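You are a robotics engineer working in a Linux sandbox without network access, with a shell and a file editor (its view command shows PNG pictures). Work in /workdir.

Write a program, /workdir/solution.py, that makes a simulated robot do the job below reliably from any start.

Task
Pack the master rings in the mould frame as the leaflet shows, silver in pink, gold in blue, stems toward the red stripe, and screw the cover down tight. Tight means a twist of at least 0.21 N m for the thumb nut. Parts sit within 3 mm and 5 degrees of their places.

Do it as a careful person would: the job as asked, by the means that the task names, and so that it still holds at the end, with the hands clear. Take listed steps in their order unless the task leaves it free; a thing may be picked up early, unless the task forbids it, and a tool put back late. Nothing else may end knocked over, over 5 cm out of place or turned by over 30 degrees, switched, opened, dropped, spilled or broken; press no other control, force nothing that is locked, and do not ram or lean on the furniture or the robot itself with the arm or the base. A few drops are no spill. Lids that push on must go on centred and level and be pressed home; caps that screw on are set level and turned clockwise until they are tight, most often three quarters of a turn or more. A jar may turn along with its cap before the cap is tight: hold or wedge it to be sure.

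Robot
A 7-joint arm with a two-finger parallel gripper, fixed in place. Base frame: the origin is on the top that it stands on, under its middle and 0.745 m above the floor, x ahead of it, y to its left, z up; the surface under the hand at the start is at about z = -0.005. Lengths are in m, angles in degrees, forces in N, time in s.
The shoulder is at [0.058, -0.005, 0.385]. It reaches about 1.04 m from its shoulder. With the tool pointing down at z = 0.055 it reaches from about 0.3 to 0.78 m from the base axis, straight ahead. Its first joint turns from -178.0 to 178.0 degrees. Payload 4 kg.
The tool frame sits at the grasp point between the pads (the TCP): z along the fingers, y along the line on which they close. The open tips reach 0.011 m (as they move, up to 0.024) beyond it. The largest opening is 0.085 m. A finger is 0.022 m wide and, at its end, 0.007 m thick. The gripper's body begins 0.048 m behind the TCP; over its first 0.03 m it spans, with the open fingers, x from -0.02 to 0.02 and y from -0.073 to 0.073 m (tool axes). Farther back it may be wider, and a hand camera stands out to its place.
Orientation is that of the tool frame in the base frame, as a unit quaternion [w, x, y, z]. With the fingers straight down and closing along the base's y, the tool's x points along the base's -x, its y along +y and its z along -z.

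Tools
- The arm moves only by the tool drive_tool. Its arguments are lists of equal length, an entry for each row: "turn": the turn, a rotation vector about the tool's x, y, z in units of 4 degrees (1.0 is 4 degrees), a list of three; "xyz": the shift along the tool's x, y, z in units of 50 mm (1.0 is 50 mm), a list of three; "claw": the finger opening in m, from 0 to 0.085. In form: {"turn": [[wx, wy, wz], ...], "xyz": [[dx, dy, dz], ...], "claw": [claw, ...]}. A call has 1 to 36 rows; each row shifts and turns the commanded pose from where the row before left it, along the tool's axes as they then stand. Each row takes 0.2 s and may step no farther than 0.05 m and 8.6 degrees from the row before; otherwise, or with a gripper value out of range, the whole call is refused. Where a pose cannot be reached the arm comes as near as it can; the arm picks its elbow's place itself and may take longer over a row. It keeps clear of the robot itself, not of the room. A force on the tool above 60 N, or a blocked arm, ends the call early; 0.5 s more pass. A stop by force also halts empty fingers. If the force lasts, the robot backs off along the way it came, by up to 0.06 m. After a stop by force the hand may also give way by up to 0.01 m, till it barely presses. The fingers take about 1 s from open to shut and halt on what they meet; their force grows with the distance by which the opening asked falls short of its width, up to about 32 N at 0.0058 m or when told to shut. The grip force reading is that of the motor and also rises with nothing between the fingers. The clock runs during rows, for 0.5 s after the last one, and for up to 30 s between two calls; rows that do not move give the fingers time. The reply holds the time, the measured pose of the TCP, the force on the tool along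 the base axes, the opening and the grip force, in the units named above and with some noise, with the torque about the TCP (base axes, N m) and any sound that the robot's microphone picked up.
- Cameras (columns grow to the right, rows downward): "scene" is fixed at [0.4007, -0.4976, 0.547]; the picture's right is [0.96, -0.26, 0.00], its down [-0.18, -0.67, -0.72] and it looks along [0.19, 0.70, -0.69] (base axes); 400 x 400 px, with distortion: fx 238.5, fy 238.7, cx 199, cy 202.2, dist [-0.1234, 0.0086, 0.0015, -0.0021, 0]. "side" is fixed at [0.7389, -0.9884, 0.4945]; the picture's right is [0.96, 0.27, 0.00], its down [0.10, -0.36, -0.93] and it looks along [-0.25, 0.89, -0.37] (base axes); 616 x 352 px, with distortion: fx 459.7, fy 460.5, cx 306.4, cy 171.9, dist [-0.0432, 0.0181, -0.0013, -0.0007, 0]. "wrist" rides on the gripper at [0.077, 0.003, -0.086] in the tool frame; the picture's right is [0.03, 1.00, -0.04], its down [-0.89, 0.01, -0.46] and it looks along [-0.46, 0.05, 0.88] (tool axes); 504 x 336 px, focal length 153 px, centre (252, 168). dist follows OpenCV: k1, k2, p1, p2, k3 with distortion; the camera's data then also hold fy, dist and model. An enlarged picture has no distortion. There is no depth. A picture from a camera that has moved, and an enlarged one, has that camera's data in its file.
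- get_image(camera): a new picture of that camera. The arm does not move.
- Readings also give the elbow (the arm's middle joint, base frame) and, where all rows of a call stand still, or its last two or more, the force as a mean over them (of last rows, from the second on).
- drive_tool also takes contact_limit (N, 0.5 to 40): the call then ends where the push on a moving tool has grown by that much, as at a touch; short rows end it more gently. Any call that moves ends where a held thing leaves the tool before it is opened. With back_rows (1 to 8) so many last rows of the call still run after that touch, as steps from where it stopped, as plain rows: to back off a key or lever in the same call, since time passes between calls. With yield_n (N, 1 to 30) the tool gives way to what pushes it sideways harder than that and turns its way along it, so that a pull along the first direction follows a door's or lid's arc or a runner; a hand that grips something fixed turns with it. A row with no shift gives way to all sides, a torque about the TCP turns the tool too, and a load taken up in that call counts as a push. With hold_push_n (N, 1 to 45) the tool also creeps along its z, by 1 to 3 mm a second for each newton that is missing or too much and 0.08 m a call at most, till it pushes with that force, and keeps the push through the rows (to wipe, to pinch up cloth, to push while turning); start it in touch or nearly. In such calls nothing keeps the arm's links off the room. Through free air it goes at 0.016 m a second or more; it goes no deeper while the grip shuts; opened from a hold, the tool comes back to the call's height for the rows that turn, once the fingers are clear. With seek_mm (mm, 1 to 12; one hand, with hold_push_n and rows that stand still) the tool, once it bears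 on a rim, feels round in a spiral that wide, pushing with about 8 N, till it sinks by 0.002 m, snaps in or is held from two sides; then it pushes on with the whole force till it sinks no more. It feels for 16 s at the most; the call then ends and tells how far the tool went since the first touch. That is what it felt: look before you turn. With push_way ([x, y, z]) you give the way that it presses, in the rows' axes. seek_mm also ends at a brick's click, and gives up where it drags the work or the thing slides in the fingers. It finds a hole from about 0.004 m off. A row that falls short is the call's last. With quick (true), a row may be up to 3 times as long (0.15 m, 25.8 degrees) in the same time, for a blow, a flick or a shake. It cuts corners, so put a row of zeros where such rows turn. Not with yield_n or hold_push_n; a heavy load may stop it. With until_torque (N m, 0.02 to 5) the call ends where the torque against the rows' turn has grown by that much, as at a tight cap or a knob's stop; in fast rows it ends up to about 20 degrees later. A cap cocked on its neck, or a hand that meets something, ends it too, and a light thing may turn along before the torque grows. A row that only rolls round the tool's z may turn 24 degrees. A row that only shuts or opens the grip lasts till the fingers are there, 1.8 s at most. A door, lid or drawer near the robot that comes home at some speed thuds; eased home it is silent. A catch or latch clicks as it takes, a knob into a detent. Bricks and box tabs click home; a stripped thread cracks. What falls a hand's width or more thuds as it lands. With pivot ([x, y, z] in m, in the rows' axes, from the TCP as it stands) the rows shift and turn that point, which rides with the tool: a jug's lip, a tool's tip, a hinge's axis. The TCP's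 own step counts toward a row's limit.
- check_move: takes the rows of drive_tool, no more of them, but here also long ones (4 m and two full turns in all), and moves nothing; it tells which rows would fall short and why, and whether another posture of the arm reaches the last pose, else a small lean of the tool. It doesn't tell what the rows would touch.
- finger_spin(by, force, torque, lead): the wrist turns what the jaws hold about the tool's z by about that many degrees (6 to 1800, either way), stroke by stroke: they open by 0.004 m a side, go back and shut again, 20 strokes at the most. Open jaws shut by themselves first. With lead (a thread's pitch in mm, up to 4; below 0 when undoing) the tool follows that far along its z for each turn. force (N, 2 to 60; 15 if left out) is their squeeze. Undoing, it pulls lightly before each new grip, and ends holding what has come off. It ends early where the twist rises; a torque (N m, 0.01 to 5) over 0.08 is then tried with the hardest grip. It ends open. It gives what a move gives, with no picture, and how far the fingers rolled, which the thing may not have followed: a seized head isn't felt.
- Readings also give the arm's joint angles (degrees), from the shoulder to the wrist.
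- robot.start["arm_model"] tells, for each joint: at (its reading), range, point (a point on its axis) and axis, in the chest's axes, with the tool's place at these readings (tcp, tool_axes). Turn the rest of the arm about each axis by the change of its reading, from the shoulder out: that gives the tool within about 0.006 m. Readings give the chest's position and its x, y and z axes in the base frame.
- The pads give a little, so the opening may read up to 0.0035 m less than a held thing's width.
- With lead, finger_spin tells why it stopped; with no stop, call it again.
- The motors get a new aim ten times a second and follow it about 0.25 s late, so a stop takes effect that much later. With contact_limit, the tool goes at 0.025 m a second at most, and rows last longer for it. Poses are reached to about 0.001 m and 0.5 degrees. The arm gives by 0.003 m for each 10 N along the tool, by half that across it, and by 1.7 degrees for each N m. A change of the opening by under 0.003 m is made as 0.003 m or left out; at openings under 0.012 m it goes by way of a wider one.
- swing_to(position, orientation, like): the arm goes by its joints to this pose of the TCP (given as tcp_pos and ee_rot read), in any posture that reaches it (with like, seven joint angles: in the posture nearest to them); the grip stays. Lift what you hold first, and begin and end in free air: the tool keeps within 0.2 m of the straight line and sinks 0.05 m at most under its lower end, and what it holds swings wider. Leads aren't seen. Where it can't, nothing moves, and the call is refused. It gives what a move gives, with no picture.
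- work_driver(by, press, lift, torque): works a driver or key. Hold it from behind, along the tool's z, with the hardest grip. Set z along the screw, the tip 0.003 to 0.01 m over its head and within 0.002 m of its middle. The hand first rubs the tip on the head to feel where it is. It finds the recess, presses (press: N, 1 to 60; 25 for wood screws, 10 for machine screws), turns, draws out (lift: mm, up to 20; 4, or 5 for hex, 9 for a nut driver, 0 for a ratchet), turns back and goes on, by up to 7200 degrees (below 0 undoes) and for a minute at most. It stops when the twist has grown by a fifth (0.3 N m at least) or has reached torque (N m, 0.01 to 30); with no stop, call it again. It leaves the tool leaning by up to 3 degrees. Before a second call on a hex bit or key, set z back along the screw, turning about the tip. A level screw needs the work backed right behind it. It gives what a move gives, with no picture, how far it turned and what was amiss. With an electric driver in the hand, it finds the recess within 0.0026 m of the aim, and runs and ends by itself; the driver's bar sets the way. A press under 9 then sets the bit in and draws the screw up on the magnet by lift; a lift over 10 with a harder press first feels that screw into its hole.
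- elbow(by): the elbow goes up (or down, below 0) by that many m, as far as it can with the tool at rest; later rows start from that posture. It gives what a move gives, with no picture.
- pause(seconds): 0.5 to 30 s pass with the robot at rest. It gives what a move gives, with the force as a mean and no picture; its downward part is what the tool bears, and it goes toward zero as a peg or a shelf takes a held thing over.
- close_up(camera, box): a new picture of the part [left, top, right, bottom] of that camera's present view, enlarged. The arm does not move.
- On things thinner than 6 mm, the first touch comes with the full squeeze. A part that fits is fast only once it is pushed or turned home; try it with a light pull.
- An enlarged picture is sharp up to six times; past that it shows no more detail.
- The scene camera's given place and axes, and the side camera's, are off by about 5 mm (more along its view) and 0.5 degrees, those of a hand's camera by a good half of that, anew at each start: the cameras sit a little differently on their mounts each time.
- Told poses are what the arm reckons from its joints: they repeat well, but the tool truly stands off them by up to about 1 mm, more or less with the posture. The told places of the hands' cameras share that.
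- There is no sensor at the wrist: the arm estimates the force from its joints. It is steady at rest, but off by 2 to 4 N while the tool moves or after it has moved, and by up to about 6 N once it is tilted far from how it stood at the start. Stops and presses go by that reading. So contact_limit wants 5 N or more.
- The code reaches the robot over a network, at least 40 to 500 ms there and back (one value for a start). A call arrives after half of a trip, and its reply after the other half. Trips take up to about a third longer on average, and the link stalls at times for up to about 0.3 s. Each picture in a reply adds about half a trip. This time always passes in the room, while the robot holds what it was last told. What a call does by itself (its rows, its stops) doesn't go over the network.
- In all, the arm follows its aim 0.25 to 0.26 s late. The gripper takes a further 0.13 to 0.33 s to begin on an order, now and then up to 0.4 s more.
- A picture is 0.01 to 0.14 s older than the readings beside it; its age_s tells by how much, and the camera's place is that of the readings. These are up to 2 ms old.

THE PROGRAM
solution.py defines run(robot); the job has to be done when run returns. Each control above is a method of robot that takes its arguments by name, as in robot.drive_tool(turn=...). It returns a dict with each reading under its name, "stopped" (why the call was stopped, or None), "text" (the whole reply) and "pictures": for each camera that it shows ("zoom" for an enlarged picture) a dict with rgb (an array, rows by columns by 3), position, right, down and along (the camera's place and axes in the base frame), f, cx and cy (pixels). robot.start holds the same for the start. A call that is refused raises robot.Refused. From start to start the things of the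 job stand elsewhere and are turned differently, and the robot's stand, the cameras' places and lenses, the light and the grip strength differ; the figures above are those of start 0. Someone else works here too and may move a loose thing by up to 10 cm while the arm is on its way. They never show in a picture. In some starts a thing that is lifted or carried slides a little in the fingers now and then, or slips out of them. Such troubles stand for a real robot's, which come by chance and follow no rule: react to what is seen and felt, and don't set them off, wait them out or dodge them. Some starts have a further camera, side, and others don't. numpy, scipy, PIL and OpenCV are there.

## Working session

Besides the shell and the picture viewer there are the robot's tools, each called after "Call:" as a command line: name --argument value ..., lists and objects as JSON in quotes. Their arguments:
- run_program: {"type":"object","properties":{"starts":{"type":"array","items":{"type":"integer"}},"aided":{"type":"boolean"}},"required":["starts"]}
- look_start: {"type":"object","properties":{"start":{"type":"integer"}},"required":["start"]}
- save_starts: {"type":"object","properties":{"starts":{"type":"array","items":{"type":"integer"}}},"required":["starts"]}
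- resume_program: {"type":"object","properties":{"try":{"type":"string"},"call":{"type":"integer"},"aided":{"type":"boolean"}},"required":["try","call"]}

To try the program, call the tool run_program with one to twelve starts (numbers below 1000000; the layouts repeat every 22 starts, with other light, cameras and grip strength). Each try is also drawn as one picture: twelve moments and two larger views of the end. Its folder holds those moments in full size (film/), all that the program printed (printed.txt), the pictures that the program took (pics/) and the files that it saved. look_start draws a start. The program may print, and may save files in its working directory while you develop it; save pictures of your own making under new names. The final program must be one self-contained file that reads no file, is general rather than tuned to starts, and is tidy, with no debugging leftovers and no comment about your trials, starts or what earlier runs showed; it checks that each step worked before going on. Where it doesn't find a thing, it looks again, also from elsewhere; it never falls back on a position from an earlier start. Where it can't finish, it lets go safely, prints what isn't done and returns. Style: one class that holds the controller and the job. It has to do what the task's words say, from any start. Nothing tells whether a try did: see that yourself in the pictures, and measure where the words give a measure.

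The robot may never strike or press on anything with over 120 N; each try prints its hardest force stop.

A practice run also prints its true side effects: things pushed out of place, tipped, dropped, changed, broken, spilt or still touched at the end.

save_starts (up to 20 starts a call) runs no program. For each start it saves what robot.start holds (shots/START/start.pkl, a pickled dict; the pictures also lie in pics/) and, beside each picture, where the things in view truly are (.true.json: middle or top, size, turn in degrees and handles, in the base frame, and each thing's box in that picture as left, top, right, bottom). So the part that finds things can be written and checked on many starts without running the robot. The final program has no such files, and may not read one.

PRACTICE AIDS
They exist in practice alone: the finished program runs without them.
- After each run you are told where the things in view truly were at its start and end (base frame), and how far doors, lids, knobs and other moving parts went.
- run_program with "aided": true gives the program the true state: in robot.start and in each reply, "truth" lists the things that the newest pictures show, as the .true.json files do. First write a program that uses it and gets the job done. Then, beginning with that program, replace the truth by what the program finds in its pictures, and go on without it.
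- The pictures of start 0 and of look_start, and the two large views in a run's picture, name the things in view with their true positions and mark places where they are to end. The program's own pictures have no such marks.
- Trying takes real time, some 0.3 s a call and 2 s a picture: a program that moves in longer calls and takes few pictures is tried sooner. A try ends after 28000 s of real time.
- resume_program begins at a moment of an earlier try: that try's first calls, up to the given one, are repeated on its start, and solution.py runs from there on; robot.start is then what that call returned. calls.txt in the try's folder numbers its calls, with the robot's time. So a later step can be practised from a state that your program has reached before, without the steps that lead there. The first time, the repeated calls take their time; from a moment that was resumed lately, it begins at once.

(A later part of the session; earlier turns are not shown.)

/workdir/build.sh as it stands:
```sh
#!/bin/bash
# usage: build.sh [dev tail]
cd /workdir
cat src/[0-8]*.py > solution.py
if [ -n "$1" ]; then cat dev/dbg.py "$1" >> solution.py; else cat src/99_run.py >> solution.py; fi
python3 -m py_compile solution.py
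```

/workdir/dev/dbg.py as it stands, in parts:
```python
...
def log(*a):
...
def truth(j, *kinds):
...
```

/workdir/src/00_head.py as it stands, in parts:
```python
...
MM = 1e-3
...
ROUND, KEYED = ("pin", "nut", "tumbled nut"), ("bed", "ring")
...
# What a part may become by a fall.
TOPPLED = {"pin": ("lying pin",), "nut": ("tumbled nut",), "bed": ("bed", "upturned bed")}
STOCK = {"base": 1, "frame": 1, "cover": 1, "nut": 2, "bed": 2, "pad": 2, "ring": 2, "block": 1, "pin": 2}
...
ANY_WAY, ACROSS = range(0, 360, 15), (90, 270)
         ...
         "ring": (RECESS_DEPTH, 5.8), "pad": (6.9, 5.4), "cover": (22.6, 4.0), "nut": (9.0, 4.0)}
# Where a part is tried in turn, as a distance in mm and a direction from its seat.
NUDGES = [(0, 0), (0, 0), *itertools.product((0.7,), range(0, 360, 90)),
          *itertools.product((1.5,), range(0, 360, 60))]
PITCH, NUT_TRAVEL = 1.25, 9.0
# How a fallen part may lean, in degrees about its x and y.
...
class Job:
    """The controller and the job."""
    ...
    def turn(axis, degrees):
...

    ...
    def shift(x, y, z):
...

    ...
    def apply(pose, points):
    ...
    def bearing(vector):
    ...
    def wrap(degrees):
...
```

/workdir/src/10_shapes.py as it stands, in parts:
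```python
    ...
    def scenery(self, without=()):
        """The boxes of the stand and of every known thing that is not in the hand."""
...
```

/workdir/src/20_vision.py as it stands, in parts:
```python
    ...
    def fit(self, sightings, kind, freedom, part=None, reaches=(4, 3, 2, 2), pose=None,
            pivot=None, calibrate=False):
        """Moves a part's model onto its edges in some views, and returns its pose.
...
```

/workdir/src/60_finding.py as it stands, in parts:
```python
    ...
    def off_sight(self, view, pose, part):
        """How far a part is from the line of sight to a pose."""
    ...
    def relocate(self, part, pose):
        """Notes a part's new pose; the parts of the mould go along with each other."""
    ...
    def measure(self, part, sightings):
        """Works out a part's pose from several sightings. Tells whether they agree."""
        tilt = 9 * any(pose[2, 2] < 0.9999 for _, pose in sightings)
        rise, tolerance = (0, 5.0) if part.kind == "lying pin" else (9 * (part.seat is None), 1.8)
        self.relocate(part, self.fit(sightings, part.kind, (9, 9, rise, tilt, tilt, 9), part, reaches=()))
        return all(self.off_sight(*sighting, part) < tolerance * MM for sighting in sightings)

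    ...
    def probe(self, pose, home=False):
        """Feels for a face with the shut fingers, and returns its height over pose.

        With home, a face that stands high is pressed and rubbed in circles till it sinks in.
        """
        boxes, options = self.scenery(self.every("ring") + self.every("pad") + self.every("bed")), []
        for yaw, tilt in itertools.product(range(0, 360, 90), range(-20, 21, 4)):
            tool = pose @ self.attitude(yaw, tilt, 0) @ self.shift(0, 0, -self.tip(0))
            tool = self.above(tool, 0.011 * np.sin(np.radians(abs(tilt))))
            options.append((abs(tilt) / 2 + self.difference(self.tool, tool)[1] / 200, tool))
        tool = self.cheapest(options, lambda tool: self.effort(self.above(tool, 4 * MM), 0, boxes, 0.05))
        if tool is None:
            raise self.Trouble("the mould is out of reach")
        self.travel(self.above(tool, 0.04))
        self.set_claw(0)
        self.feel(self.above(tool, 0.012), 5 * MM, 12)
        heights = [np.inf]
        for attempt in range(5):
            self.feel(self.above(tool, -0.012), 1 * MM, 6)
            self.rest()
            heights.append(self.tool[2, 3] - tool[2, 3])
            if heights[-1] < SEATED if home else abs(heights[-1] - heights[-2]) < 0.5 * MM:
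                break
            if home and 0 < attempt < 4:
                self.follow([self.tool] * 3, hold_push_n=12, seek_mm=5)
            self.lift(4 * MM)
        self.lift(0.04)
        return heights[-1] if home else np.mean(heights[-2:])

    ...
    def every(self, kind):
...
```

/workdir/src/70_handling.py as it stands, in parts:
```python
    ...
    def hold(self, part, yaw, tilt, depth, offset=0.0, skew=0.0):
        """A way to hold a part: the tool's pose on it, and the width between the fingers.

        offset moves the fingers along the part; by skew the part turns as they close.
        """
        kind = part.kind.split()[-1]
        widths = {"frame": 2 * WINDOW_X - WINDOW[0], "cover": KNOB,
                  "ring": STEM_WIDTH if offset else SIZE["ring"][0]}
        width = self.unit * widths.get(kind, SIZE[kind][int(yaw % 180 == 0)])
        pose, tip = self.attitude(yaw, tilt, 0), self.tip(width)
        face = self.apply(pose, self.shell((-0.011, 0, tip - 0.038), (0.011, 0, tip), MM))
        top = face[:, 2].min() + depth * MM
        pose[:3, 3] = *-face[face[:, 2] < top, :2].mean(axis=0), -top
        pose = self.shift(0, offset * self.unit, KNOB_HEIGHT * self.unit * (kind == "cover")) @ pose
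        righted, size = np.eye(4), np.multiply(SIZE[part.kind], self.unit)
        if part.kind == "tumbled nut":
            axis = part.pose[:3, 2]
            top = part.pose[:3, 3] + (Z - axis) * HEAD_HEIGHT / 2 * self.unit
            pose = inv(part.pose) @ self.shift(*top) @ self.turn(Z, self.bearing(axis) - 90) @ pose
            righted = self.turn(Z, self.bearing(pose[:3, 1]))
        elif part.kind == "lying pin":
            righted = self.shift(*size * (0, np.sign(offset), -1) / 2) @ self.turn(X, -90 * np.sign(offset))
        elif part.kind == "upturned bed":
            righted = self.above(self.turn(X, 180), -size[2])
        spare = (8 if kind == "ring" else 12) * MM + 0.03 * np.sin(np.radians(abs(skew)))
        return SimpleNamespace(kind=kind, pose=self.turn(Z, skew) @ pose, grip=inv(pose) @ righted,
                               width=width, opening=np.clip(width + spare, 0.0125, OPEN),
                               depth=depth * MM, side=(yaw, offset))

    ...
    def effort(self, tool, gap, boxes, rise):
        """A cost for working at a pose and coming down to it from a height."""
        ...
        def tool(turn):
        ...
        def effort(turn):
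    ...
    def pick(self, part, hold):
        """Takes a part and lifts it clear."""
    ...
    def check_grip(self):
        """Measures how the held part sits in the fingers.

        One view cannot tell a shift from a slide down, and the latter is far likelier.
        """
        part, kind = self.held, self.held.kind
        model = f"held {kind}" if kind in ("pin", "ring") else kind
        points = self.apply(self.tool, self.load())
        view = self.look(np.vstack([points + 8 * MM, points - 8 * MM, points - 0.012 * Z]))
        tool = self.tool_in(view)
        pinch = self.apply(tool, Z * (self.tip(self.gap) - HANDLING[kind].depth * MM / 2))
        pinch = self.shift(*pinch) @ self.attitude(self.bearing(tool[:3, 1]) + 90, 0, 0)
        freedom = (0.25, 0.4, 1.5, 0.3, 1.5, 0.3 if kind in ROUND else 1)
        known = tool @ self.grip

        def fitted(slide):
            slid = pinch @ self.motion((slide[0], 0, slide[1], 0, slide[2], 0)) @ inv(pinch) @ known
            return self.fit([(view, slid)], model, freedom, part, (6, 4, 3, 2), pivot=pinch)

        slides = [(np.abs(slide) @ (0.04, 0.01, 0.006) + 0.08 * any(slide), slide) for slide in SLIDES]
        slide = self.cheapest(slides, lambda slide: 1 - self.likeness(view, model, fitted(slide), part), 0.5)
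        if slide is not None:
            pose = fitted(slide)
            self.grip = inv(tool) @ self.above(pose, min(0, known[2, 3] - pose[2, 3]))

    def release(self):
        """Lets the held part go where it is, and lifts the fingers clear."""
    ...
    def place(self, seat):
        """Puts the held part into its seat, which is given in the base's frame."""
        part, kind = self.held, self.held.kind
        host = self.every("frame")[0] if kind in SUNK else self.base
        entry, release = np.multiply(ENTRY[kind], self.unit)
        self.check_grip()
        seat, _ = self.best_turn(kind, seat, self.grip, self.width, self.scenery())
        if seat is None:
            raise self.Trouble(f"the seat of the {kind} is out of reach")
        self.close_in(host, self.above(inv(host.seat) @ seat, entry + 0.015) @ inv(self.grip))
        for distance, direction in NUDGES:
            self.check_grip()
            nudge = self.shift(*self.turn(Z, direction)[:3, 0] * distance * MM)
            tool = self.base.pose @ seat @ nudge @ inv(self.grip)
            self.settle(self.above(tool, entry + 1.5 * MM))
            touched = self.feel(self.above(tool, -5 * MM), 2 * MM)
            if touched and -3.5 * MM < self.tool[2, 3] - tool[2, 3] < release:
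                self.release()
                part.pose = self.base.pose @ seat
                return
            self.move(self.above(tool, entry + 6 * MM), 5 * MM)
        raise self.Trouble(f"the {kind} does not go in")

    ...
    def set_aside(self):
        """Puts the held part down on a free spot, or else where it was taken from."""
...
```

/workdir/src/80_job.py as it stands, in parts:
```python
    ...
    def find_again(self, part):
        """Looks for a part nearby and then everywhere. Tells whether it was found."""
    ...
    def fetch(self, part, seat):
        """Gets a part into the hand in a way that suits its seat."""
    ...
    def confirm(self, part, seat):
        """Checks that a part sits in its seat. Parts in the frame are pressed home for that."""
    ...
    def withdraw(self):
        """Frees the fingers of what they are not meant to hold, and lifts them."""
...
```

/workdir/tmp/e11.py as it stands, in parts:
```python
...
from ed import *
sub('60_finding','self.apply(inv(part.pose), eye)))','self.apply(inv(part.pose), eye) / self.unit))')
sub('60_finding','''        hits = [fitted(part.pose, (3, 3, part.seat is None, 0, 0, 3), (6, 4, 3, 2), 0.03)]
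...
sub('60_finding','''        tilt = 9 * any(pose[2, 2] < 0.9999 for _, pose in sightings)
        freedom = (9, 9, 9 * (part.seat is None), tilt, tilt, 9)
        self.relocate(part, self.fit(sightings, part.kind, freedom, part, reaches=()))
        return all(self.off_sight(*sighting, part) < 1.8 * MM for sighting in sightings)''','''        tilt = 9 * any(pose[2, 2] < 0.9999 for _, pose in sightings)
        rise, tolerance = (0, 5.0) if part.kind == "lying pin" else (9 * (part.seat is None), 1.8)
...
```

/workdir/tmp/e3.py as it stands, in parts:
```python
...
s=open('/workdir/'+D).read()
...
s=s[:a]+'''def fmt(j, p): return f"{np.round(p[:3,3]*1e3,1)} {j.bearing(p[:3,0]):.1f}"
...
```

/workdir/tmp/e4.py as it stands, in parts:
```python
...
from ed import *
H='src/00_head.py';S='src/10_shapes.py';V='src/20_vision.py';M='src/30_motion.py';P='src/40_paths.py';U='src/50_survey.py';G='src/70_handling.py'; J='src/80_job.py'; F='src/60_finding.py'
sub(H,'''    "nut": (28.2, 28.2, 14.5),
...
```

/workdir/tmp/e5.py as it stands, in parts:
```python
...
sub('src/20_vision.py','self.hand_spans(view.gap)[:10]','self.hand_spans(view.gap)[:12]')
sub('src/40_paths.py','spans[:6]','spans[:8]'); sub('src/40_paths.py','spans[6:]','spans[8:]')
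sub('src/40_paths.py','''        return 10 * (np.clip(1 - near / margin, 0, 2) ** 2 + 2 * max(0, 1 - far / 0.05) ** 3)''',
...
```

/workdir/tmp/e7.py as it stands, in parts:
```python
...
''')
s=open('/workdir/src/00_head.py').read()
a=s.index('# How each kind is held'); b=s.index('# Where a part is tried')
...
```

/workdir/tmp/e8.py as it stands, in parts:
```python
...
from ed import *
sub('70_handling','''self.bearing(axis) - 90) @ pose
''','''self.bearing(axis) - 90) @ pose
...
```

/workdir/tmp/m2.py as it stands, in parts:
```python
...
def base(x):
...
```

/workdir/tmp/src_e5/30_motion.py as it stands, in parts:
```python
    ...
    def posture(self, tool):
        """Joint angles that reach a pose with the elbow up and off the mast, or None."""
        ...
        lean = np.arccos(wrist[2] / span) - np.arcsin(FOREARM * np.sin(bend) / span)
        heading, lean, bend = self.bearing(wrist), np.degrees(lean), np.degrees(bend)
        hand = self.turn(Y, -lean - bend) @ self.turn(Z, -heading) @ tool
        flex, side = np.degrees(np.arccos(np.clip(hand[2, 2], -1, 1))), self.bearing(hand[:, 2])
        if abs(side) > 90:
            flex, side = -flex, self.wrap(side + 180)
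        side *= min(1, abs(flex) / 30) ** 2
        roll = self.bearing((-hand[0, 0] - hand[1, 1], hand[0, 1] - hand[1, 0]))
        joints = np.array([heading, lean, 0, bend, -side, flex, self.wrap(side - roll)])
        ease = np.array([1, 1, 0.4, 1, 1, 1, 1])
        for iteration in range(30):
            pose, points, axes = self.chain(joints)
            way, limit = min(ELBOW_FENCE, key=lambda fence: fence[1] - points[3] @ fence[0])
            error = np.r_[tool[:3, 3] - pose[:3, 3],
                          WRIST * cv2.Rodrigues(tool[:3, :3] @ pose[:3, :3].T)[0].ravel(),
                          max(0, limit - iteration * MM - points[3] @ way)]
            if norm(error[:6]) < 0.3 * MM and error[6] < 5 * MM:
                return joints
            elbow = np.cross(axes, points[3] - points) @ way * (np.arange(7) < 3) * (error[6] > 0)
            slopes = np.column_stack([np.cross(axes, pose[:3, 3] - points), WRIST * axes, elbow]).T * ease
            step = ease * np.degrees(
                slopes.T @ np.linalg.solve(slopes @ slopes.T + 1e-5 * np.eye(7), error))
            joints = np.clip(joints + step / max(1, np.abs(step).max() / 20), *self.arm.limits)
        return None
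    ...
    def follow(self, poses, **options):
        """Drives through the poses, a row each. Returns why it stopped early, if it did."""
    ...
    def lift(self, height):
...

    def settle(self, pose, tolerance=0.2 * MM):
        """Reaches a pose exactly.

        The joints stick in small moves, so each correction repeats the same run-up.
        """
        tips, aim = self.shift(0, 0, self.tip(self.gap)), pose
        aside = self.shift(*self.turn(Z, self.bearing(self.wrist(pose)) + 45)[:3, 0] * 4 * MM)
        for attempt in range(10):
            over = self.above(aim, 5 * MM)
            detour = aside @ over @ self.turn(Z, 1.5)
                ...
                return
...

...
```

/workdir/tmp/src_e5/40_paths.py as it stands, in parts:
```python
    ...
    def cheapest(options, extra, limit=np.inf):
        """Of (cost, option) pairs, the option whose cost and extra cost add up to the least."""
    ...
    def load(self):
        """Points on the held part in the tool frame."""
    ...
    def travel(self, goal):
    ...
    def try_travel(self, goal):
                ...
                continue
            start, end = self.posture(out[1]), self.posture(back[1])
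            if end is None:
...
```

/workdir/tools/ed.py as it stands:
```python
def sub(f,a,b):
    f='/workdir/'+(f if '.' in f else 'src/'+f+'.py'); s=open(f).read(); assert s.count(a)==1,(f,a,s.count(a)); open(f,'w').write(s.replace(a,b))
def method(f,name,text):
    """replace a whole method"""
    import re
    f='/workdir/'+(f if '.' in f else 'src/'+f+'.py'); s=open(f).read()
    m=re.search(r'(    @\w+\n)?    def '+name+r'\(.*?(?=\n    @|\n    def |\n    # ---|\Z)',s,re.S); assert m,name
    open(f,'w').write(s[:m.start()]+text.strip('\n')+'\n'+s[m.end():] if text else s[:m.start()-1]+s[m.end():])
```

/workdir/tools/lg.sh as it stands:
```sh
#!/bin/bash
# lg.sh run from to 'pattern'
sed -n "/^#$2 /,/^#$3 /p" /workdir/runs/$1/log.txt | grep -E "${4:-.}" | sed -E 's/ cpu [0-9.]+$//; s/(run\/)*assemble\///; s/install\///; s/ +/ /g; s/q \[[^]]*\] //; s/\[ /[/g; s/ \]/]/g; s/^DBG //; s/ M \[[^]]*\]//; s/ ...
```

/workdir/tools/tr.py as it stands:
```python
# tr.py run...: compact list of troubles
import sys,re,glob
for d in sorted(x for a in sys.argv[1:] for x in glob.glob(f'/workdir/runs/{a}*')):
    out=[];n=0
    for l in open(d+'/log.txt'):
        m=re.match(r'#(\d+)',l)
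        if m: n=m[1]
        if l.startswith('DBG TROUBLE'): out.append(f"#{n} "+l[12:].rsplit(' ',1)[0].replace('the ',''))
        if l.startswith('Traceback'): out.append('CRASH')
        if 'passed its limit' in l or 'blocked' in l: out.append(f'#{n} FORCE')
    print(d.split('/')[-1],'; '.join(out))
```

```bash
cd /workdir; python3 tools/tr.py 035 2>&1 | sed 's/ out of fingers//g' | cut -c1-700
```

```text
035_start58 #310 pin slipped; #367 pin slipped; #417 lying pin is not where it was; #459 lying pin is not where it was; #502 pin slipped
035_start59 #332 pin slipped; #390 pin slipped
035_start60 #297 pin slipped; #443 pin does not go in; #517 pin slipped
035_start61 #295 pin slipped; #340 pin slipped; #441 pin slipped
035_start62 #292 pin slipped; #444 pin slipped; #478 lying pin is not where it was; #515 lying pin is not where it was; #589 pin does not sit in its place
035_start63 #287 pin slipped; #328 lying pin is not where it was; #395 lying pin is not where it was; #473 pin slipped; #546 lying pin is not where it was; #724 pin slipped
```

```bash
cd /workdir && N=40 W=125 tools/lg.sh 035_start60 297 530 'DBG (choose|check_grip|TROUBLE|DROP|close_in)|feel'; echo; N=30 W=125 tools/lg.sh 035_start62 280 640 'DBG (choose|TROUBLE|DROP|measure base|check_grip)|feel'
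```

```text
TROUBLE the pin slipped out of the fingers place/close_in/face/try_travel/follow/note
choose_hold lying pin yaw -90 tilt 40 direct True
close_in lying pin [597.2 -260.6 13.2] 66.3 TRUE [0.5 0.4 1.6] yaw -0.3 tilt 90/0
#334 fetch/pick/feel 3 [580.8 -253.4 32.5] F [-1.7, -2.1, 0.2] gap 19.6 0.1 
check_grip pin d [-1.4 0.2 1.3] [-0. -1.7 0.] TRUE [2.2 -0.2 -2.3] yaw 0.0 tilt 90/88
close_in base [363.3 -133.9 4.4] 118.6 TRUE [-0.9 -1.5 0.4] yaw 0.4 tilt 0/0
check_grip pin d [0.1 -0. -0.] [0. -0.8 -0.] TRUE [1.5 -0.6 -4.1] yaw 0.0 tilt 178/1
#354 place/feel 8 [351.6 -164.7 42.7] F [0.0, 0.4, 1.8] gap 7.5 23.7 STOP 4
check_grip pin d [0. -0. -0.] [0. -0.2 -0.] TRUE [1.7 -0.6 -3.6] yaw 0.0 tilt 178/1
#362 place/feel 8 [351.7 -164.5 42.6] F [0.2, 1.2, 1.1] gap 7.5 23.3 STOP 4
check_grip pin d [0. 0.1 -0.] [-0. -0.1 -0.] TRUE [1.5 -1.1 -3.6] yaw 0.0 tilt 177/0
#375 place/feel 7 [352.3 -164. 42.7] F [0.7, 1.4, 1.3] gap 7.5 23.5 STOP 4
check_grip pin d [-0. -0. 0.] [0. 0. -0.] TRUE [1.5 -1.1 -3.5] yaw 0.0 tilt 177/0
#382 place/feel 8 [351.2 -164.4 42.7] F [-0.4, -0.1, 1.1] gap 7.5 23.6 STOP 4
check_grip pin d [0. -0. -0.] [0. -0. -0.] TRUE [2.2 -0.6 -3.5] yaw 0.0 tilt 177/0
#387 place/feel 8 [350.7 -165.4 42.9] F [-0.5, 2.5, -0.2] gap 7.5 24.2 STOP 4
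check_grip pin d [-0. -0. 0.] [0. -0. -0.] TRUE [1.8 -0. -3.5] yaw 0.0 tilt 177/0
#395 place/feel 8 [351.7 -164.7 42.7] F [0.0, -0.3, 1.4] gap 7.5 24.2 STOP 4
check_grip pin d [0. -0. -0.] [0. -0. -0.] TRUE [2.4 -0.7 -3.4] yaw 0.0 tilt 177/0
#403 place/feel 8 [351.9 -163.2 42.6] F [0.0, 2.7, 1.4] gap 7.5 24.2 STOP 4
check_grip pin d [-0. 0.3 0.] [-0. 0.3 0.] TRUE [1.9 -0.7 -3.8] yaw 0.0 tilt 176/1
#412 place/feel 8 [351. -163.6 42.5] F [-0.8, 1.6, 0.9] gap 7.5 23.2 STOP 4
check_grip pin d [-0. 0.1 0.] [-0. 0.2 -0.] TRUE [2.2 -1.3 -3.2] yaw 0.0 tilt 177/0
#420 place/feel 7 [349.8 -163.7 41.8] F [0.5, 1.5, 2.2] gap 7.5 23.7 STOP 4
check_grip pin d [0.1 0. -0.1] [0. -0.4 0.] TRUE [2.1 -1.4 -3.1] yaw 0.0 tilt 177/0
#426 place/feel 8 [351.1 -166. 42.4] F [0.4, 1.6, 2.0] gap 7.5 23.5 STOP 4
check_grip pin d [0. 0. -0.] [0. -0.1 -0.] TRUE [1.5 -0.6 -3.9] yaw 0.0 tilt 176/0
#431 place/feel 8 [352.6 -165.6 42.7] F [-1.0, 1.5, 1.1] gap 7.5 23.5 STOP 4
check_grip pin d [0. 0. -0.] [0. -0.1 -0.] TRUE [1.5 -1. -3.6] yaw 0.0 tilt 176/0
#442 place/feel 8 [353. -164.1 42.4] F [-1.5, 0.9, 0.2] gap 7.5 23.9 STOP 4
TROUBLE the pin does not go in place
#456 set_aside/feel 5 [580.1 -252.6 34.5] F [-2.6, -3.8, 1.9] gap 7.5 23.7 
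choose_hold lying pin yaw -90 tilt 40 direct True
close_in lying pin [595. -259.6 13.2] 66.3 TRUE [0.4 -2. 0.6] yaw -0.3 tilt 90/0
#506 fetch/pick/feel 3 [578.7 -252.1 31.8] F [-1.0, -4.1, 2.2] gap 19.6 0.2 
check_grip pin d [0.6 0.1 0.5] [-0. 4.8 -0.] TRUE [1. 0.2 1.8] yaw 0.0 tilt 90/95
DROP pin height 172 turn [1.78 18.9 0.]
TROUBLE the pin slipped out of the fingers place/close_in/face/try_travel/follow/note

check_grip pin d [0. 0.3 1.6] [0.4 0.2 -0.] TRUE [0.1 0.2 0.4] yaw 0.0 tilt 1/1
measure base [338.4 -201.8 7.7] -15.3 True TRUE [-0.4 -0.3 -0.3] yaw 0.3 tilt 0/0
check_grip pin d [-0.1 0.1 0.1] [0.2 -0. -0.] TRUE [-0.7 -0.5 -0.4] yaw 0.0 tilt 0/0
DROP pin height 78 turn [-0.93 -1.19 0.]
TROUBLE the pin slipped out of the fingers place/settle/follow/note
measure base [338.4 -201.8 7.7] -15.2 True TRUE [-0.3 -0.3 -0.3] yaw 0.2 tilt 0/0
choose_hold lying pin yaw 90 tilt 55 direct True
#352 fetch/pick/feel 3 [346.2 -152.6 30.9] F [4.5, 0.6, 2.6] gap 19.2 0.1 
check_grip pin d [-0.3 0.2 -0.4] [-0. 0.6 0.] TRUE [0.1 -0. -0.3] yaw 0.0 tilt 90/91
measure base [338.4 -202. 7.7] -15.3 True TRUE [-0.4 -0.1 -0.3] yaw 0.3 tilt 0/0
check_grip pin d [1.7 0.2 0.2] [0.1 -4.8 -0.1] TRUE [-0.3 0.1 -1.3] yaw 0.0 tilt 0/5
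#371 place/feel 7 [363.7 -176.2 48.5] F [-3.7, 2.5, 1.7] gap 7.2 28.7 STOP 5
check_grip pin d [0. 0.2 -0.] [0. 0. -0.] TRUE [0.1 -0.2 -1.6] yaw 0.0 tilt 4/0
#379 place/feel 7 [364.4 -176.5 48.8] F [-4.8, 2.6, 0.0] gap 7.2 28.6 STOP 4
check_grip pin d [0. -0. -0.] [0.1 -0. -0.] TRUE [-0.5 -0.2 -1.6] yaw 0.0 tilt 4/0
#388 place/feel 7 [363.6 -176.8 48.5] F [-3.1, 1.6, 0.0] gap 7.2 28.4 STOP 5
check_grip pin d [0. -0. -0.] [0.1 -0. -0.] TRUE [-0. -1. -1.7] yaw 0.0 tilt 4/0
#398 place/feel 8 [364.8 -176.9 48.5] F [-3.2, 1.8, 1.3] gap 7.2 29.3 STOP 4
check_grip pin d [-0. 0.1 0.] [0.1 0.2 -0.] TRUE [-0.4 -0.2 -1.] yaw 0.0 tilt 5/0
#404 place/feel 7 [364.4 -175.6 48.3] F [-2.8, 2.2, 1.9] gap 7.2 28.7 STOP 5
check_grip pin d [0. 0. -0.] [0. 0. -0.] TRUE [0.2 -0.3 -1.6] yaw 0.0 tilt 4/0
#414 place/feel 7 [362.8 -175.8 41.1] F [-3.2, 2.3, 1.2] gap 7.2 28.6 STOP 7
choose_hold pin yaw -135 tilt 0 direct True
#435 fetch/pick/feel 5 [574.7 -124.2 48.1] F [-0.9, 0.7, 1.9] gap 19.2 0.2 
check_grip pin d [-0. 0.3 0.5] [0.3 0.2 -0.] TRUE [-0.2 -0.2 -0.5] yaw 0.0 tilt 1/1
DROP pin height 140 turn [0.87 -14.21 0.]
TROUBLE the pin slipped out of the fingers place/close_in/face/try_travel/follow/note
measure base [338.4 -202. 7.7] -15.2 True TRUE [-0.4 -0.1 -0.3] yaw 0.2 tilt 0/0
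choose_hold lying pin yaw -90 tilt -25 direct True
TROUBLE the lying pin is not where it was fetch/pick/close_in
```

```bash
cd /workdir && grep 'check_grip/look' runs/035_start60/log.txt | head -4; grep 'check_grip/look' runs/035_start62/log.txt | head -5;  N=30 W=125 tools/lg.sh 035_start62 478 640 'DBG (choose|TROUBLE|DROP|measure base|check_grip)|feel'; for s in 58 63; do grep -B9 'lying pin is not where' runs/035_start$s/log.txt | grep 'DBG sight' | cut -c1-90 | head -4; grep 'choose_hold' runs/035_start$s/log.txt | cut -c17-45 | tr '\n' ';'; done
```

```text
#294 shot 94 assemble/install/place/check_grip/look
#337 shot 105 assemble/install/place/check_grip/look
#348 shot 108 assemble/install/place/check_grip/look
#356 shot 109 assemble/install/place/check_grip/look
#280 shot 94 assemble/install/place/check_grip/look
#289 shot 97 assemble/install/place/check_grip/look
#355 shot 108 assemble/install/place/check_grip/look
#366 shot 111 assemble/install/place/check_grip/look
#373 shot 112 assemble/install/place/check_grip/look
TROUBLE the lying pin is not where it was fetch/pick/close_in
measure base [338.4 -201.6 7.7] -15.2 True TRUE [-0.3 -0.5 -0.3] yaw 0.2 tilt 0/0
choose_hold lying pin yaw -90 tilt -25 direct True
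TROUBLE the lying pin is not where it was fetch/pick/close_in
measure base [338.4 -201.8 7.7] -15.3 True TRUE [-0.3 -0.3 -0.3] yaw 0.3 tilt 0/0
choose_hold lying pin yaw -90 tilt -25 direct True
#553 fetch/pick/feel 3 [423. -128.7 22.7] F [-3.9, 2.8, 1.5] gap 19.2 0.2 
check_grip pin d [0.2 0.2 0.7] [-0. -1.2 -0.] TRUE [0.1 -0.4 -0.7] yaw 0.0 tilt 90/91
measure base [338.1 -201.5 7.7] -15.3 True TRUE [0.1 -0.5 -0.3] yaw 0.3 tilt 0/0
check_grip pin d [-0.3 0.1 0.2] [-0. -0. 0.] TRUE [0.6 -0.4 -0.2] yaw 0.0 tilt 1/0
#578 place/feel 7 [305. -242.7 32.6] F [5.6, -3.4, 1.4] gap 7.2 28.3 STOP 7
TROUBLE the pin does not sit in its place confirm
measure base [315. -200.1 7.7] -12.0 True TRUE [0. 0.1 -0.3] yaw -0.0 tilt 0/0
DBG sight lying pin None r0.015 [448.4  20.3  18.8] -0.2 [0.96] cpu 0.0
DBG sight lying pin None r0.020 [448.2  17.8  18.8] 0.3 [1.] cpu 0.1
DBG sight lying pin None r0.015 [448.7  18.9  18.8] -0.3 [1.] cpu 0.1
DBG sight lying pin None r0.020 [447.7  18.4  18.8] -0.0 [1.] cpu 0.1
pin yaw 120 tilt 0 direct Tru;pin yaw 0 tilt 0 direct True ;lying pin yaw -90 tilt -40 di;lying pin yaw 90 tilt 35 dire;lying pin yaw 90 tilt 35 dire;lying pin yaw 90 tilt 35 dire;DBG sight lying pin None r0.015 [567.3 464.6  18.3] 84.5 [1.] cpu 0.0
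DBG sight lying pin None r0.020 [565.3 465.1  18.3] 84.4 [1.] cpu 0.1
DBG sight lying pin None r0.015 [566.8 464.8  18.3] 84.5 [1.] cpu 0.1
DBG sight lying pin None r0.020 NONE TRUE [0.2 0.8 0.5] yaw -0.5 tilt 90/0 cpu 0.1
pin yaw -90 tilt 0 direct Tru;lying pin yaw 90 tilt -25 dir;lying pin yaw 90 tilt -25 dir;lying pin yaw 90 tilt -25 dir;lying pin yaw 90 tilt 40 dire;lying pin yaw 90 tilt 40 dire;pin yaw -90 tilt 0 direct Tru;
```

```bash
cd /workdir && N=30 W=140 tools/lg.sh 035_start62 577 589; N=30 W=140 tools/lg.sh 035_start58 395 417 'DBG'; python3 tools/show.py 3 0.7 035_start60:105:held :108:held :109:held 035_start62:108:held :111:held :112:held
```

```text
#577 place/settle 4 [304.4 -243. 42.1] F [4.5, -3.1, 0.8] gap 7.2 28.2 
#578 place/feel 7 [305. -242.7 32.6] F [5.6, -3.4, 1.4] gap 7.2 28.3 STOP 7
#579 place/release/set_claw 2 [304. -243. 32.7] F [4.6, -3.3, 0.3] gap 12.3 0.1 
#580 place/release/lift 5 [304. -242.9 67.6] F [3.9, -1.7, 0.9] gap 12.0 0.0 
place pin done
#581 confirm/inspect/face/try_travel 3 [304. -242.8 99.8] F [5.2, -3.1, 0.8] gap 12.3 0.1 
#582 confirm/inspect/face/try_travel/swing 0 [271.5 -182.3 51.] F [11.8, -6.9, 1.8] gap 13.7 4.5 
#583 confirm/inspect/face/try_travel/swing 0 [245.4 -203.4 69.3] F [-2.3, -0.5, 0.4] gap 12.3 0.0 
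#584 confirm/inspect/face/try_travel/swing 0 [292.1 -239.7 149.7] F [-1.6, 1.3, 0.8] gap 12.0 0.2 
#585 confirm/inspect/face/try_travel/swing/rest 0 [292.1 -239.6 149.5] F [-1.6, 1.5, 0.8] gap 12.0 0.1 
#586 confirm/inspect/face/try_travel 2 [290.4 -238.9 149.4] F [-1.5, 0.5, 0.4] gap 12.0 0.1 
#587 shot 150 confirm/inspect/sight/look
sight pin None r0.010 NONE TRUE [7.1 20.5 -0.3] yaw 0.0 tilt 0/0
#588 confirm/inspect/face/try_travel 4 [239.6 -325. 133.9] F [-0.4, 1.8, 0.9] gap 12.0 0.1 
#589 shot 151 confirm/inspect/sight/look
sight lying pin None r0.050 [447.9 18.2 18.8] -0.1 [1.]
sight lying pin None r0.020 [447.8 17.7 18.8] -0.1 [1.]
measure lying pin [447.9 19.3 18.8] -0.1 True TRUE [1.1 -2.3 0.1] yaw 0.1 tilt 90/0
find_again lying pin True [447.9 19.3 18.8] -0.1
choose_hold lying pin yaw -90 tilt -40 direct True
sight lying pin None r0.015 [448.7 18.3 18.8] -0.0 [1.]
sight lying pin None r0.015 [449.5 19.3 18.8] 0.1 [0.82]
measure lying pin [449.2 57.7 18.8] -0.6 False TRUE [-11.2 -4.8 8.1] yaw 53.6 tilt 0/0
sight lying pin None r0.015 [448.4 20.3 18.8] -0.2 [0.96]
```

View /workdir/tmp/a.png

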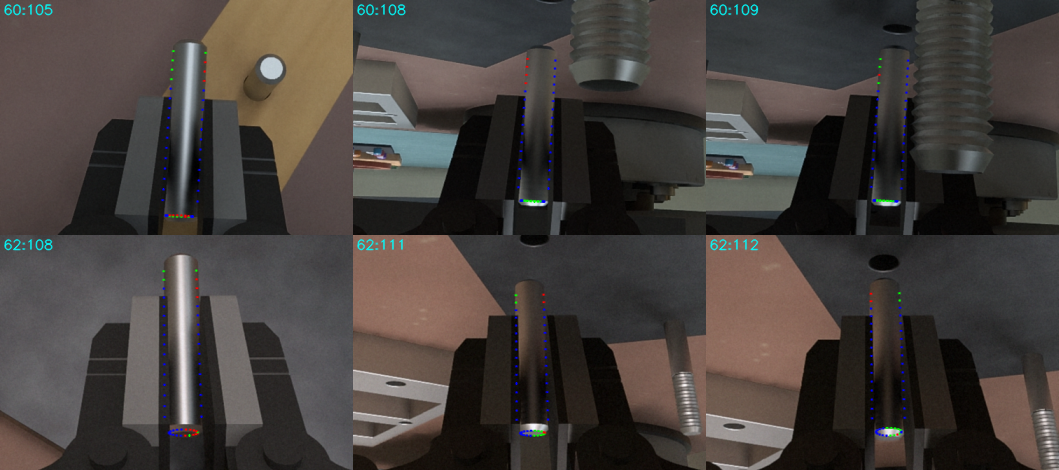

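```bash
cd /workdir && sed -n '/^#580 /,/^#586 /p' runs/035_start62/log.txt | grep -o '^#[0-9]*\|q \[[^]]*\]' | paste - - ; cat > tmp/t3.py <<'E'
import sys,re; sys.path.insert(0,'/workdir/tools')
from off import *
worst=[]
for d in sorted(glob.glob('/workdir/runs/03[145]_*'))+sorted(glob.glob('/workdir/runs/022_*')):
    P=pickle.load(open(d+'/states.pkl','rb')); j=Job(SimpleNamespace(start=P['start']))
    L=[l for l in open(d+'/log.txt') if l.startswith('#')]
    for a,b in zip(L,L[1:]):
        if 'try_travel/swing ' in b and 'swing' not in a:
            n=int(a.split()[0][1:]); s=pickle.loads(P['states'][n]); q=j.posture(s['tool'])
            if q is not None: worst.append((np.abs(q-s['joints']).max(),d[-11:],n,np.round(q-s['joints'])))
worst.sort(key=lambda w:-w[0]); print(len(worst),np.percentile([w[0] for w in worst],(50,90,99)))
for w in worst[:12]: print(*w[1:])
E
python3 tmp/t3.py
```

```text
#580	q [-130   90  -42  121  -23   19  150]
#581	q [-130   85  -44  124  -24   19  147]
#582	q [-102   67  -30  125  -14   20  113]
#583	q [-74  49 -15 126  -8  22  82]
#584	q [-46  30   1 127  -1  23  51]
#585	q [-46  30   1 127  -1  23  51]
#586	q [-46  30   1 127  -1  22  51]
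1865 [ 1.683  7.898 53.279]
035_start62 581 [  34.  -16.   44.    1.  -52.   42. -312.]
031_start46 712 [  31.  -13.   42.    1.  -57.   41. -301.]
034_start61 849 [ -34.  -10.  -48.   -1.  -92.  -13. -263.]
035_start62 337 [   2.   -0.    2.    0. -179. -112. -181.]
035_start62 356 [ -4.   0.  -5.  -0. 180. 106. 180.]
031_start52 798 [ -25.   -2.  -32.   -1.  177.  -75. -178.]
031_start48 723 [  -4.   -0.  -17.   -1. -162.   86.  177.]
022_start51 705 [  22.  -14.   34.    1. -156.  -94.  145.]
034_start57 876 [  33.  -12.   47.    1. -120.   13.  120.]
034_start60 880 [ -23.   -8.  -33.   -1. -104.    1.  108.]
034_start59 449 [-17.   1. -23.  -1.  81.   9. -80.]
034_start60 1015 [ -7.  -2.  -9.  -0. -79.  -1.  80.]
```

```bash
cd /workdir && cat > tmp/e12.py <<'E'
import sys,re; sys.path.insert(0,'/workdir/tools')
from ed import *
sub('30_motion','''        joints = np.array([heading, lean, 0, bend, -side, flex, self.wrap(side - roll)])
        ease =''','''        return self.reach(tool, np.array([heading, lean, 0, bend, -side, flex, self.wrap(side - roll)]))

    def reach(self, tool, joints, fenced=True):
        """The joint angles for a pose that lie near to the given ones, or None."""
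        ease =''')
sub('30_motion','max(0, limit - iteration * MM - points[3] @ way)]','fenced * max(0, limit - iteration * MM - points[3] @ way)]')
sub('40_paths','start, end = self.posture(out[1]), self.posture(back[1])','start, end = self.reach(out[1], self.joints, False), self.posture(back[1])')
sub('60_finding','''        rise, tolerance = (0, 5.0) if part.kind == "lying pin" else (9 * (part.seat is None), 1.8)
        self.relocate(part, self.fit(sightings, part.kind, (9, 9, rise, tilt, tilt, 9), part, reaches=()))
        return all(self.off_sight(*sighting, part) < tolerance * MM for sighting in sightings)''','''        freedom = (9, 9, 9 * (part.seat is None), tilt, tilt, 9)
        self.relocate(part, self.fit(sightings, part.kind, freedom, part, reaches=()))
        return all(self.off_sight(*sighting, part) < 1.8 * MM for sighting in sightings)''')
sub('60_finding','''        tilt = 9 * any(pose''','''        if part.kind == "lying pin":
            part.pose = sightings[-1][1]
            return self.off_sight(*sightings[0], part) < 6 * MM
        tilt = 9 * any(pose''')
E
python3 tmp/e12.py; sed -i "s/q=j.posture(s\['tool'\])/q=j.reach(s['tool'],pickle.loads(P['states'][n-1])['joints'],False)/" tmp/t3.py; python3 tmp/t3.py
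```

```text
1865 [0.136 0.467 3.911]
031_start52 459 [ 19.  -2.  24.   1. -11.  -2.  12.]
031_start52 520 [20. -2. 24.  1. -6. -0.  7.]
031_start52 798 [14.  6. 21.  1.  2. 12. -1.]
022_start55 448 [ 8. -3. 11.  0. -8. -2.  8.]
034_start59 1087 [ 8. -0. 10.  0. -6. -1.  5.]
031_start52 819 [ 6. -2.  9.  0. -6. -2.  7.]
035_start63 218 [ 6. -1.  8.  0. -3. -1.  3.]
022_start51 347 [ 1.  0.  2.  0. -7. -0.  7.]
034_start58 226 [ 5. -1.  6.  0. -2. -0.  3.]
031_start53 760 [ 1. -0.  1. -0. -6. -0.  6.]
031_start52 213 [ 4. -1.  6.  0. -5. -1.  5.]
034_start57 766 [-2.  0. -3. -0.  6. -0. -5.]
```

```bash
cd /workdir && cat > tmp/e13.py <<'E'
import sys,re; sys.path.insert(0,'/workdir/tools')
from ed import *
sub('30_motion','''    def settle(self, pose''','''    def rub(self):
        """Presses down, and feels round in a spiral till what the hand bears on sinks in."""
        self.follow([self.tool] * 3, hold_push_n=12, seek_mm=5, push_way=(-self.tool[2, :3]).tolist())

    def settle(self, pose''')
sub('60_finding','self.follow([self.tool] * 3, hold_push_n=12, seek_mm=5)','self.rub()')
sub('70_handling','''        for distance, direction in NUDGES:
''','''        for attempt, (distance, direction) in enumerate(NUDGES):
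''')
sub('70_handling','''            if touched and -3.5 * MM''','''            if touched and kind in ROUND and attempt % 2 and self.tool[2, 3] - tool[2, 3] > release:
                self.rub()
            if touched and -3.5 * MM''')
sub('00_head','TOPPLED = {"pin": ("lying pin",),','TOPPLED = {"pin": ("lying pin", "pin"),')
E
python3 tmp/e13.py; cat > tmp/body.py <<'E'
def body(j):
    seat = j.shift(*np.multiply(j.steps[0][2], j.unit)); part = j.held
    j.lift(0.02)
    j.place(seat); j.confirm(part, seat); truth(j, 'pin', 'base')
E
python3 tools/resume.py 035_start60 354 tmp/body.py; python3 tools/touch.py '03[14]*' pin frame bed ring pad cover nut 2>&1 | tail -12 | cut -c1-400
```

```text
cover 031_52 9.9 |0. 0. 0.||0.2 0.5 -0.2|;
cover 031_53 11.1 |0. 0. 0.||0.6 0.8 0.2|;
cover 034_56 11.4 |0. 0. 0.||0.1 0.2 -0.3|;
cover 034_57 |0. 0. 0.||-0.5 1.4 -0.1|;
nut 031_45 20.0 |0. 0. 0.||0.5 -0.2 0.1|; 19.4 |0. 0. 0.||-0.8 0.3 0.1|;
nut 031_46 16.5 |0. 0. 0.||0.6 0.4 0.9|; 17.8 |0. 0. 0.||0.4 0.3 0.9|;
nut 031_47 18.4 |0. 0. 0.||0.1 0.6 -0.1|; 17.5 |0. 0. 0.||0.6 0. -0.1|;
nut 031_48 18.9 |0. 0. 0.||0. -0.5 0.|; 19.1 |0. 0. 0.||-1. 0.1 0.|;
nut 031_52 17.5 |0. 0. 0.||0.6 -0.9 0.|; 19.6 |0. 0. 0.||0.2 0.2 0.|;
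nut 031_53 17.8 |0. 0. 0.||0.2 1. 0.4|;
nut 034_56 |0. 0. 0.||-0.1 0. -0.2|; 19.0 |0. 0. 0.||-0. -0.3 -0.2|;
nut 034_57 22.4 |0. 0. 0.||-0. 0.6 0.1|; 20.8 |0. 0. 0.||1.6 0.3 0.1|;
```

Call:
resume_program --try "035_start60" --call 354 --aided true

```text
start 60: the program ran to its end; ended at 602 s after 38 calls; force stops 0; side effects: none; picture: runs/036_start60/film.png
truly, at the start (base frame, m): mould clamp base middle [0.365, -0.134, 0.019], turned 119.0 degrees; double mould frame middle [0.208, 0.09, 0.0], turned -40.0 degrees; cover plate middle [0.512, -0.416, 0.004], turned 53.0 degrees; guide pin middle [0.582, -0.253, 0.015], turned -82.0 degrees; rubber bed middle [0.365, 0.343, -0.003], turned -131.0 degrees; master ring middle [0.506, -0.038, 0.014], turned 7.0 degrees; rubber pad middle [0.384, 0.22, 0.006], turned -43.0 degrees; guide pin middle [0.605, -0.285, 0.015], turned 118.0 degrees; rubber bed middle [0.649, -0.133, -0.003], turned 47.0 degrees; master ring middle [0.572, -0.029, 0.014], turned 15.0 degrees; rubber pad middle [0.825, -0.228, 0.006], turned -59.0 degrees; thumb nut middle [0.822, -0.35, -0.002], turned 95.0 degrees; thumb nut middle [0.67, -0.161, 0.01], turned -114.0 degrees; wooden block middle [0.384, 0.22, -0.003], turned -43.0 degrees; leaflet middle [0.656, 0.14, 0.119], turned -43.0 degrees; ring rest middle [0.536, -0.019, 0.003], turned 7.0 degrees
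truly, at the end (base frame, m): mould clamp base middle [0.365, -0.134, 0.019], turned 119.0 degrees; double mould frame middle [0.208, 0.09, 0.0], turned -40.0 degrees; cover plate middle [0.512, -0.416, 0.004], turned 53.0 degrees; guide pin middle [0.353, -0.164, 0.009], turned -118.0 degrees; rubber bed middle [0.365, 0.343, -0.003], turned -131.0 degrees; master ring middle [0.506, -0.038, 0.014], turned 7.0 degrees; rubber pad middle [0.384, 0.22, 0.006], turned -43.0 degrees; guide pin middle [0.604, -0.286, 0.015], turned 119.0 degrees; rubber bed middle [0.649, -0.133, -0.003], turned 47.0 degrees; master ring middle [0.572, -0.029, 0.014], turned 15.0 degrees; rubber pad middle [0.825, -0.228, 0.006], turned -59.0 degrees; thumb nut middle [0.822, -0.35, -0.002], turned 95.0 degrees; thumb nut middle [0.67, -0.161, 0.01], turned -114.0 degrees; ring rest middle [0.536, -0.019, 0.003], turned 7.0 degrees; pin block middle [0.618, -0.306, -0.001], turned -55.0 degrees
FAILED Trouble('the pin does not sit in its place')
real 47 cpu 2 MB 212
```

```bash
cd /workdir && N=20 W=150 tools/lg.sh 036_start60 355 2000 'check_grip pin|TROUBLE|feel|rub'
```

```text
check_grip pin d [0. -0.1 -0.] [0. -0.2 -0.] TRUE [2.2 -0.9 -2.9] yaw 0.0 tilt 178/0
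check_grip pin d [0. 0. -0.] [0. -0.2 -0.] TRUE [2.5 -0.4 -3.6] yaw 0.0 tilt 177/0
#372 place/feel 8 [351.3 -164.4 42.7] F [0.3, 0.7, 0.6] gap 7.5 23.6 STOP 4
check_grip pin d [-0. -0. 0.] [0. -0. -0.] TRUE [2.2 -0.7 -3.3] yaw 0.0 tilt 177/0
#379 place/feel 7 [351.6 -164.7 42.7] F [0.2, 3.0, -0.1] gap 7.5 24.1 STOP 4
#380 place/rub 3 [357.7 -163.6 36.3] F [-0.4, 1.4, 7.8] gap 8.1 23.8 
TROUBLE the pin does not sit in its place run/confirm
```

```bash
cd /workdir && cat > tmp/e14.py <<'E'
import sys,re; sys.path.insert(0,'/workdir/tools')
from ed import *
method('30_motion','rub','')
sub('60_finding','self.rub()','self.follow([self.tool] * 3, hold_push_n=12, seek_mm=5)')
sub('70_handling','''        for attempt, (distance, direction) in enumerate(NUDGES):
''','''        for distance, direction in NUDGES:
''')
sub('70_handling','''            if touched and kind in ROUND and attempt % 2 and self.tool[2, 3] - tool[2, 3] > release:
                self.rub()
''','')
sub('70_handling','''            nudge = self.shift(*self.turn(Z, direction)[:3, 0] * distance * MM)
            tool = self.base.pose @ seat @ nudge @ inv(self.grip)
''','''            tool = self.base.pose @ seat @ inv(self.grip)
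            tool[:3, 3] += self.turn(Z, self.bearing(tool[:3, 1]) + direction)[:3, 1] * distance * MM
''')
s=open('/workdir/src/00_head.py').read()
a=s.index('# Where a part is tried'); b=s.index('PITCH, NUT_TRAVEL')
s=s[:a]+'''# Where a part is tried in turn: mm from its seat, in a direction from the fingers' width.
NUDGES = [(distance, direction + side)
          for distance, direction in ((0, 0), (0.8, 0), (0.7, 90), (1.8, 0), (1.5, 60), (1.5, 120), (3, 0), (4.3, 0))
          for side in (0, 180)]
'''+s[b:]
open('/workdir/src/00_head.py','w').write(s)
sub('70_handling','''        One view cannot tell a shift from a slide down, and the latter is far likelier.
        """
        part, kind = self.held, self.held.kind
''','''        One view cannot tell a shift from a slide down, and the latter is far likelier.
        A pin that is seen from its side shows too little.
        """
        part, kind = self.held, self.held.kind
        eye = (inv(self.grip) @ self.mount)[:3, 3]
        if kind == "pin" and eye[2] < norm(eye) / 2:
            return
''')
E
python3 tmp/e14.py; cat > tmp/body.py <<'E'
def flip(j, part, tilt, offset, total):
    for yaw in range(0, 360, 15) if part.kind == 'nut' else (90, 270):
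        hold = j.hold(part, yaw, tilt, 9.0, offset * (1 if yaw > 180 else -1))
        if j.effort(part.pose @ hold.pose, hold.opening, j.scenery(), 0.04) < 5: break
    else: print('no hold')
    j.pick(part, hold); boxes = j.scenery(); load = j.apply(inv(j.grip), j.load()); options = []
    for spot, yaw in itertools.product(j.vacated[:5], ANY_WAY):
        pose = j.shift(*spot, 0) @ j.turn(Z, yaw) @ j.turn(j.grip[1, :3], -total)
        pose[2, 3] = j.table - j.apply(pose, load)[:, 2].min() + 0.025
        options.append((0, pose))
    pose = j.cheapest(options, lambda p: j.effort(p @ inv(j.grip), j.gap + 6 * MM, boxes, 0.05), 20)
    j.travel(pose @ inv(j.grip)); j.release(); part.fallen = True; j.withdraw(); truth(j, part.kind)
def recover(j, part):
    kind = part.kind
    seat = j.shift(*np.multiply(next(s[2] for s in j.steps if s[0] == kind), j.unit))
    for k in range(3):
        try:
            print(j.find_again(part), part.kind); truth(j, kind)
            j.fetch(part, seat); break
        except j.Trouble as e:
            print(e); j.withdraw()
    j.check_grip(); truth(j, kind); j.set_aside()
def body(j):
    for kind, args in (('nut', (58, 0, 110)), ('bed', (55, 15, 115))):
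        try:
            part = min(j.every(kind), key=lambda p: abs(norm(p.pose[:2, 3]) - .6)); flip(j, part, *args); recover(j, part)
        except j.Trouble as e:
            print(e); j.withdraw()
E
grep -n 'DBG confirm frame' -B3 runs/031_start47/log.txt | grep -o '#[0-9]*' | tail -1
```

```text
#366
```

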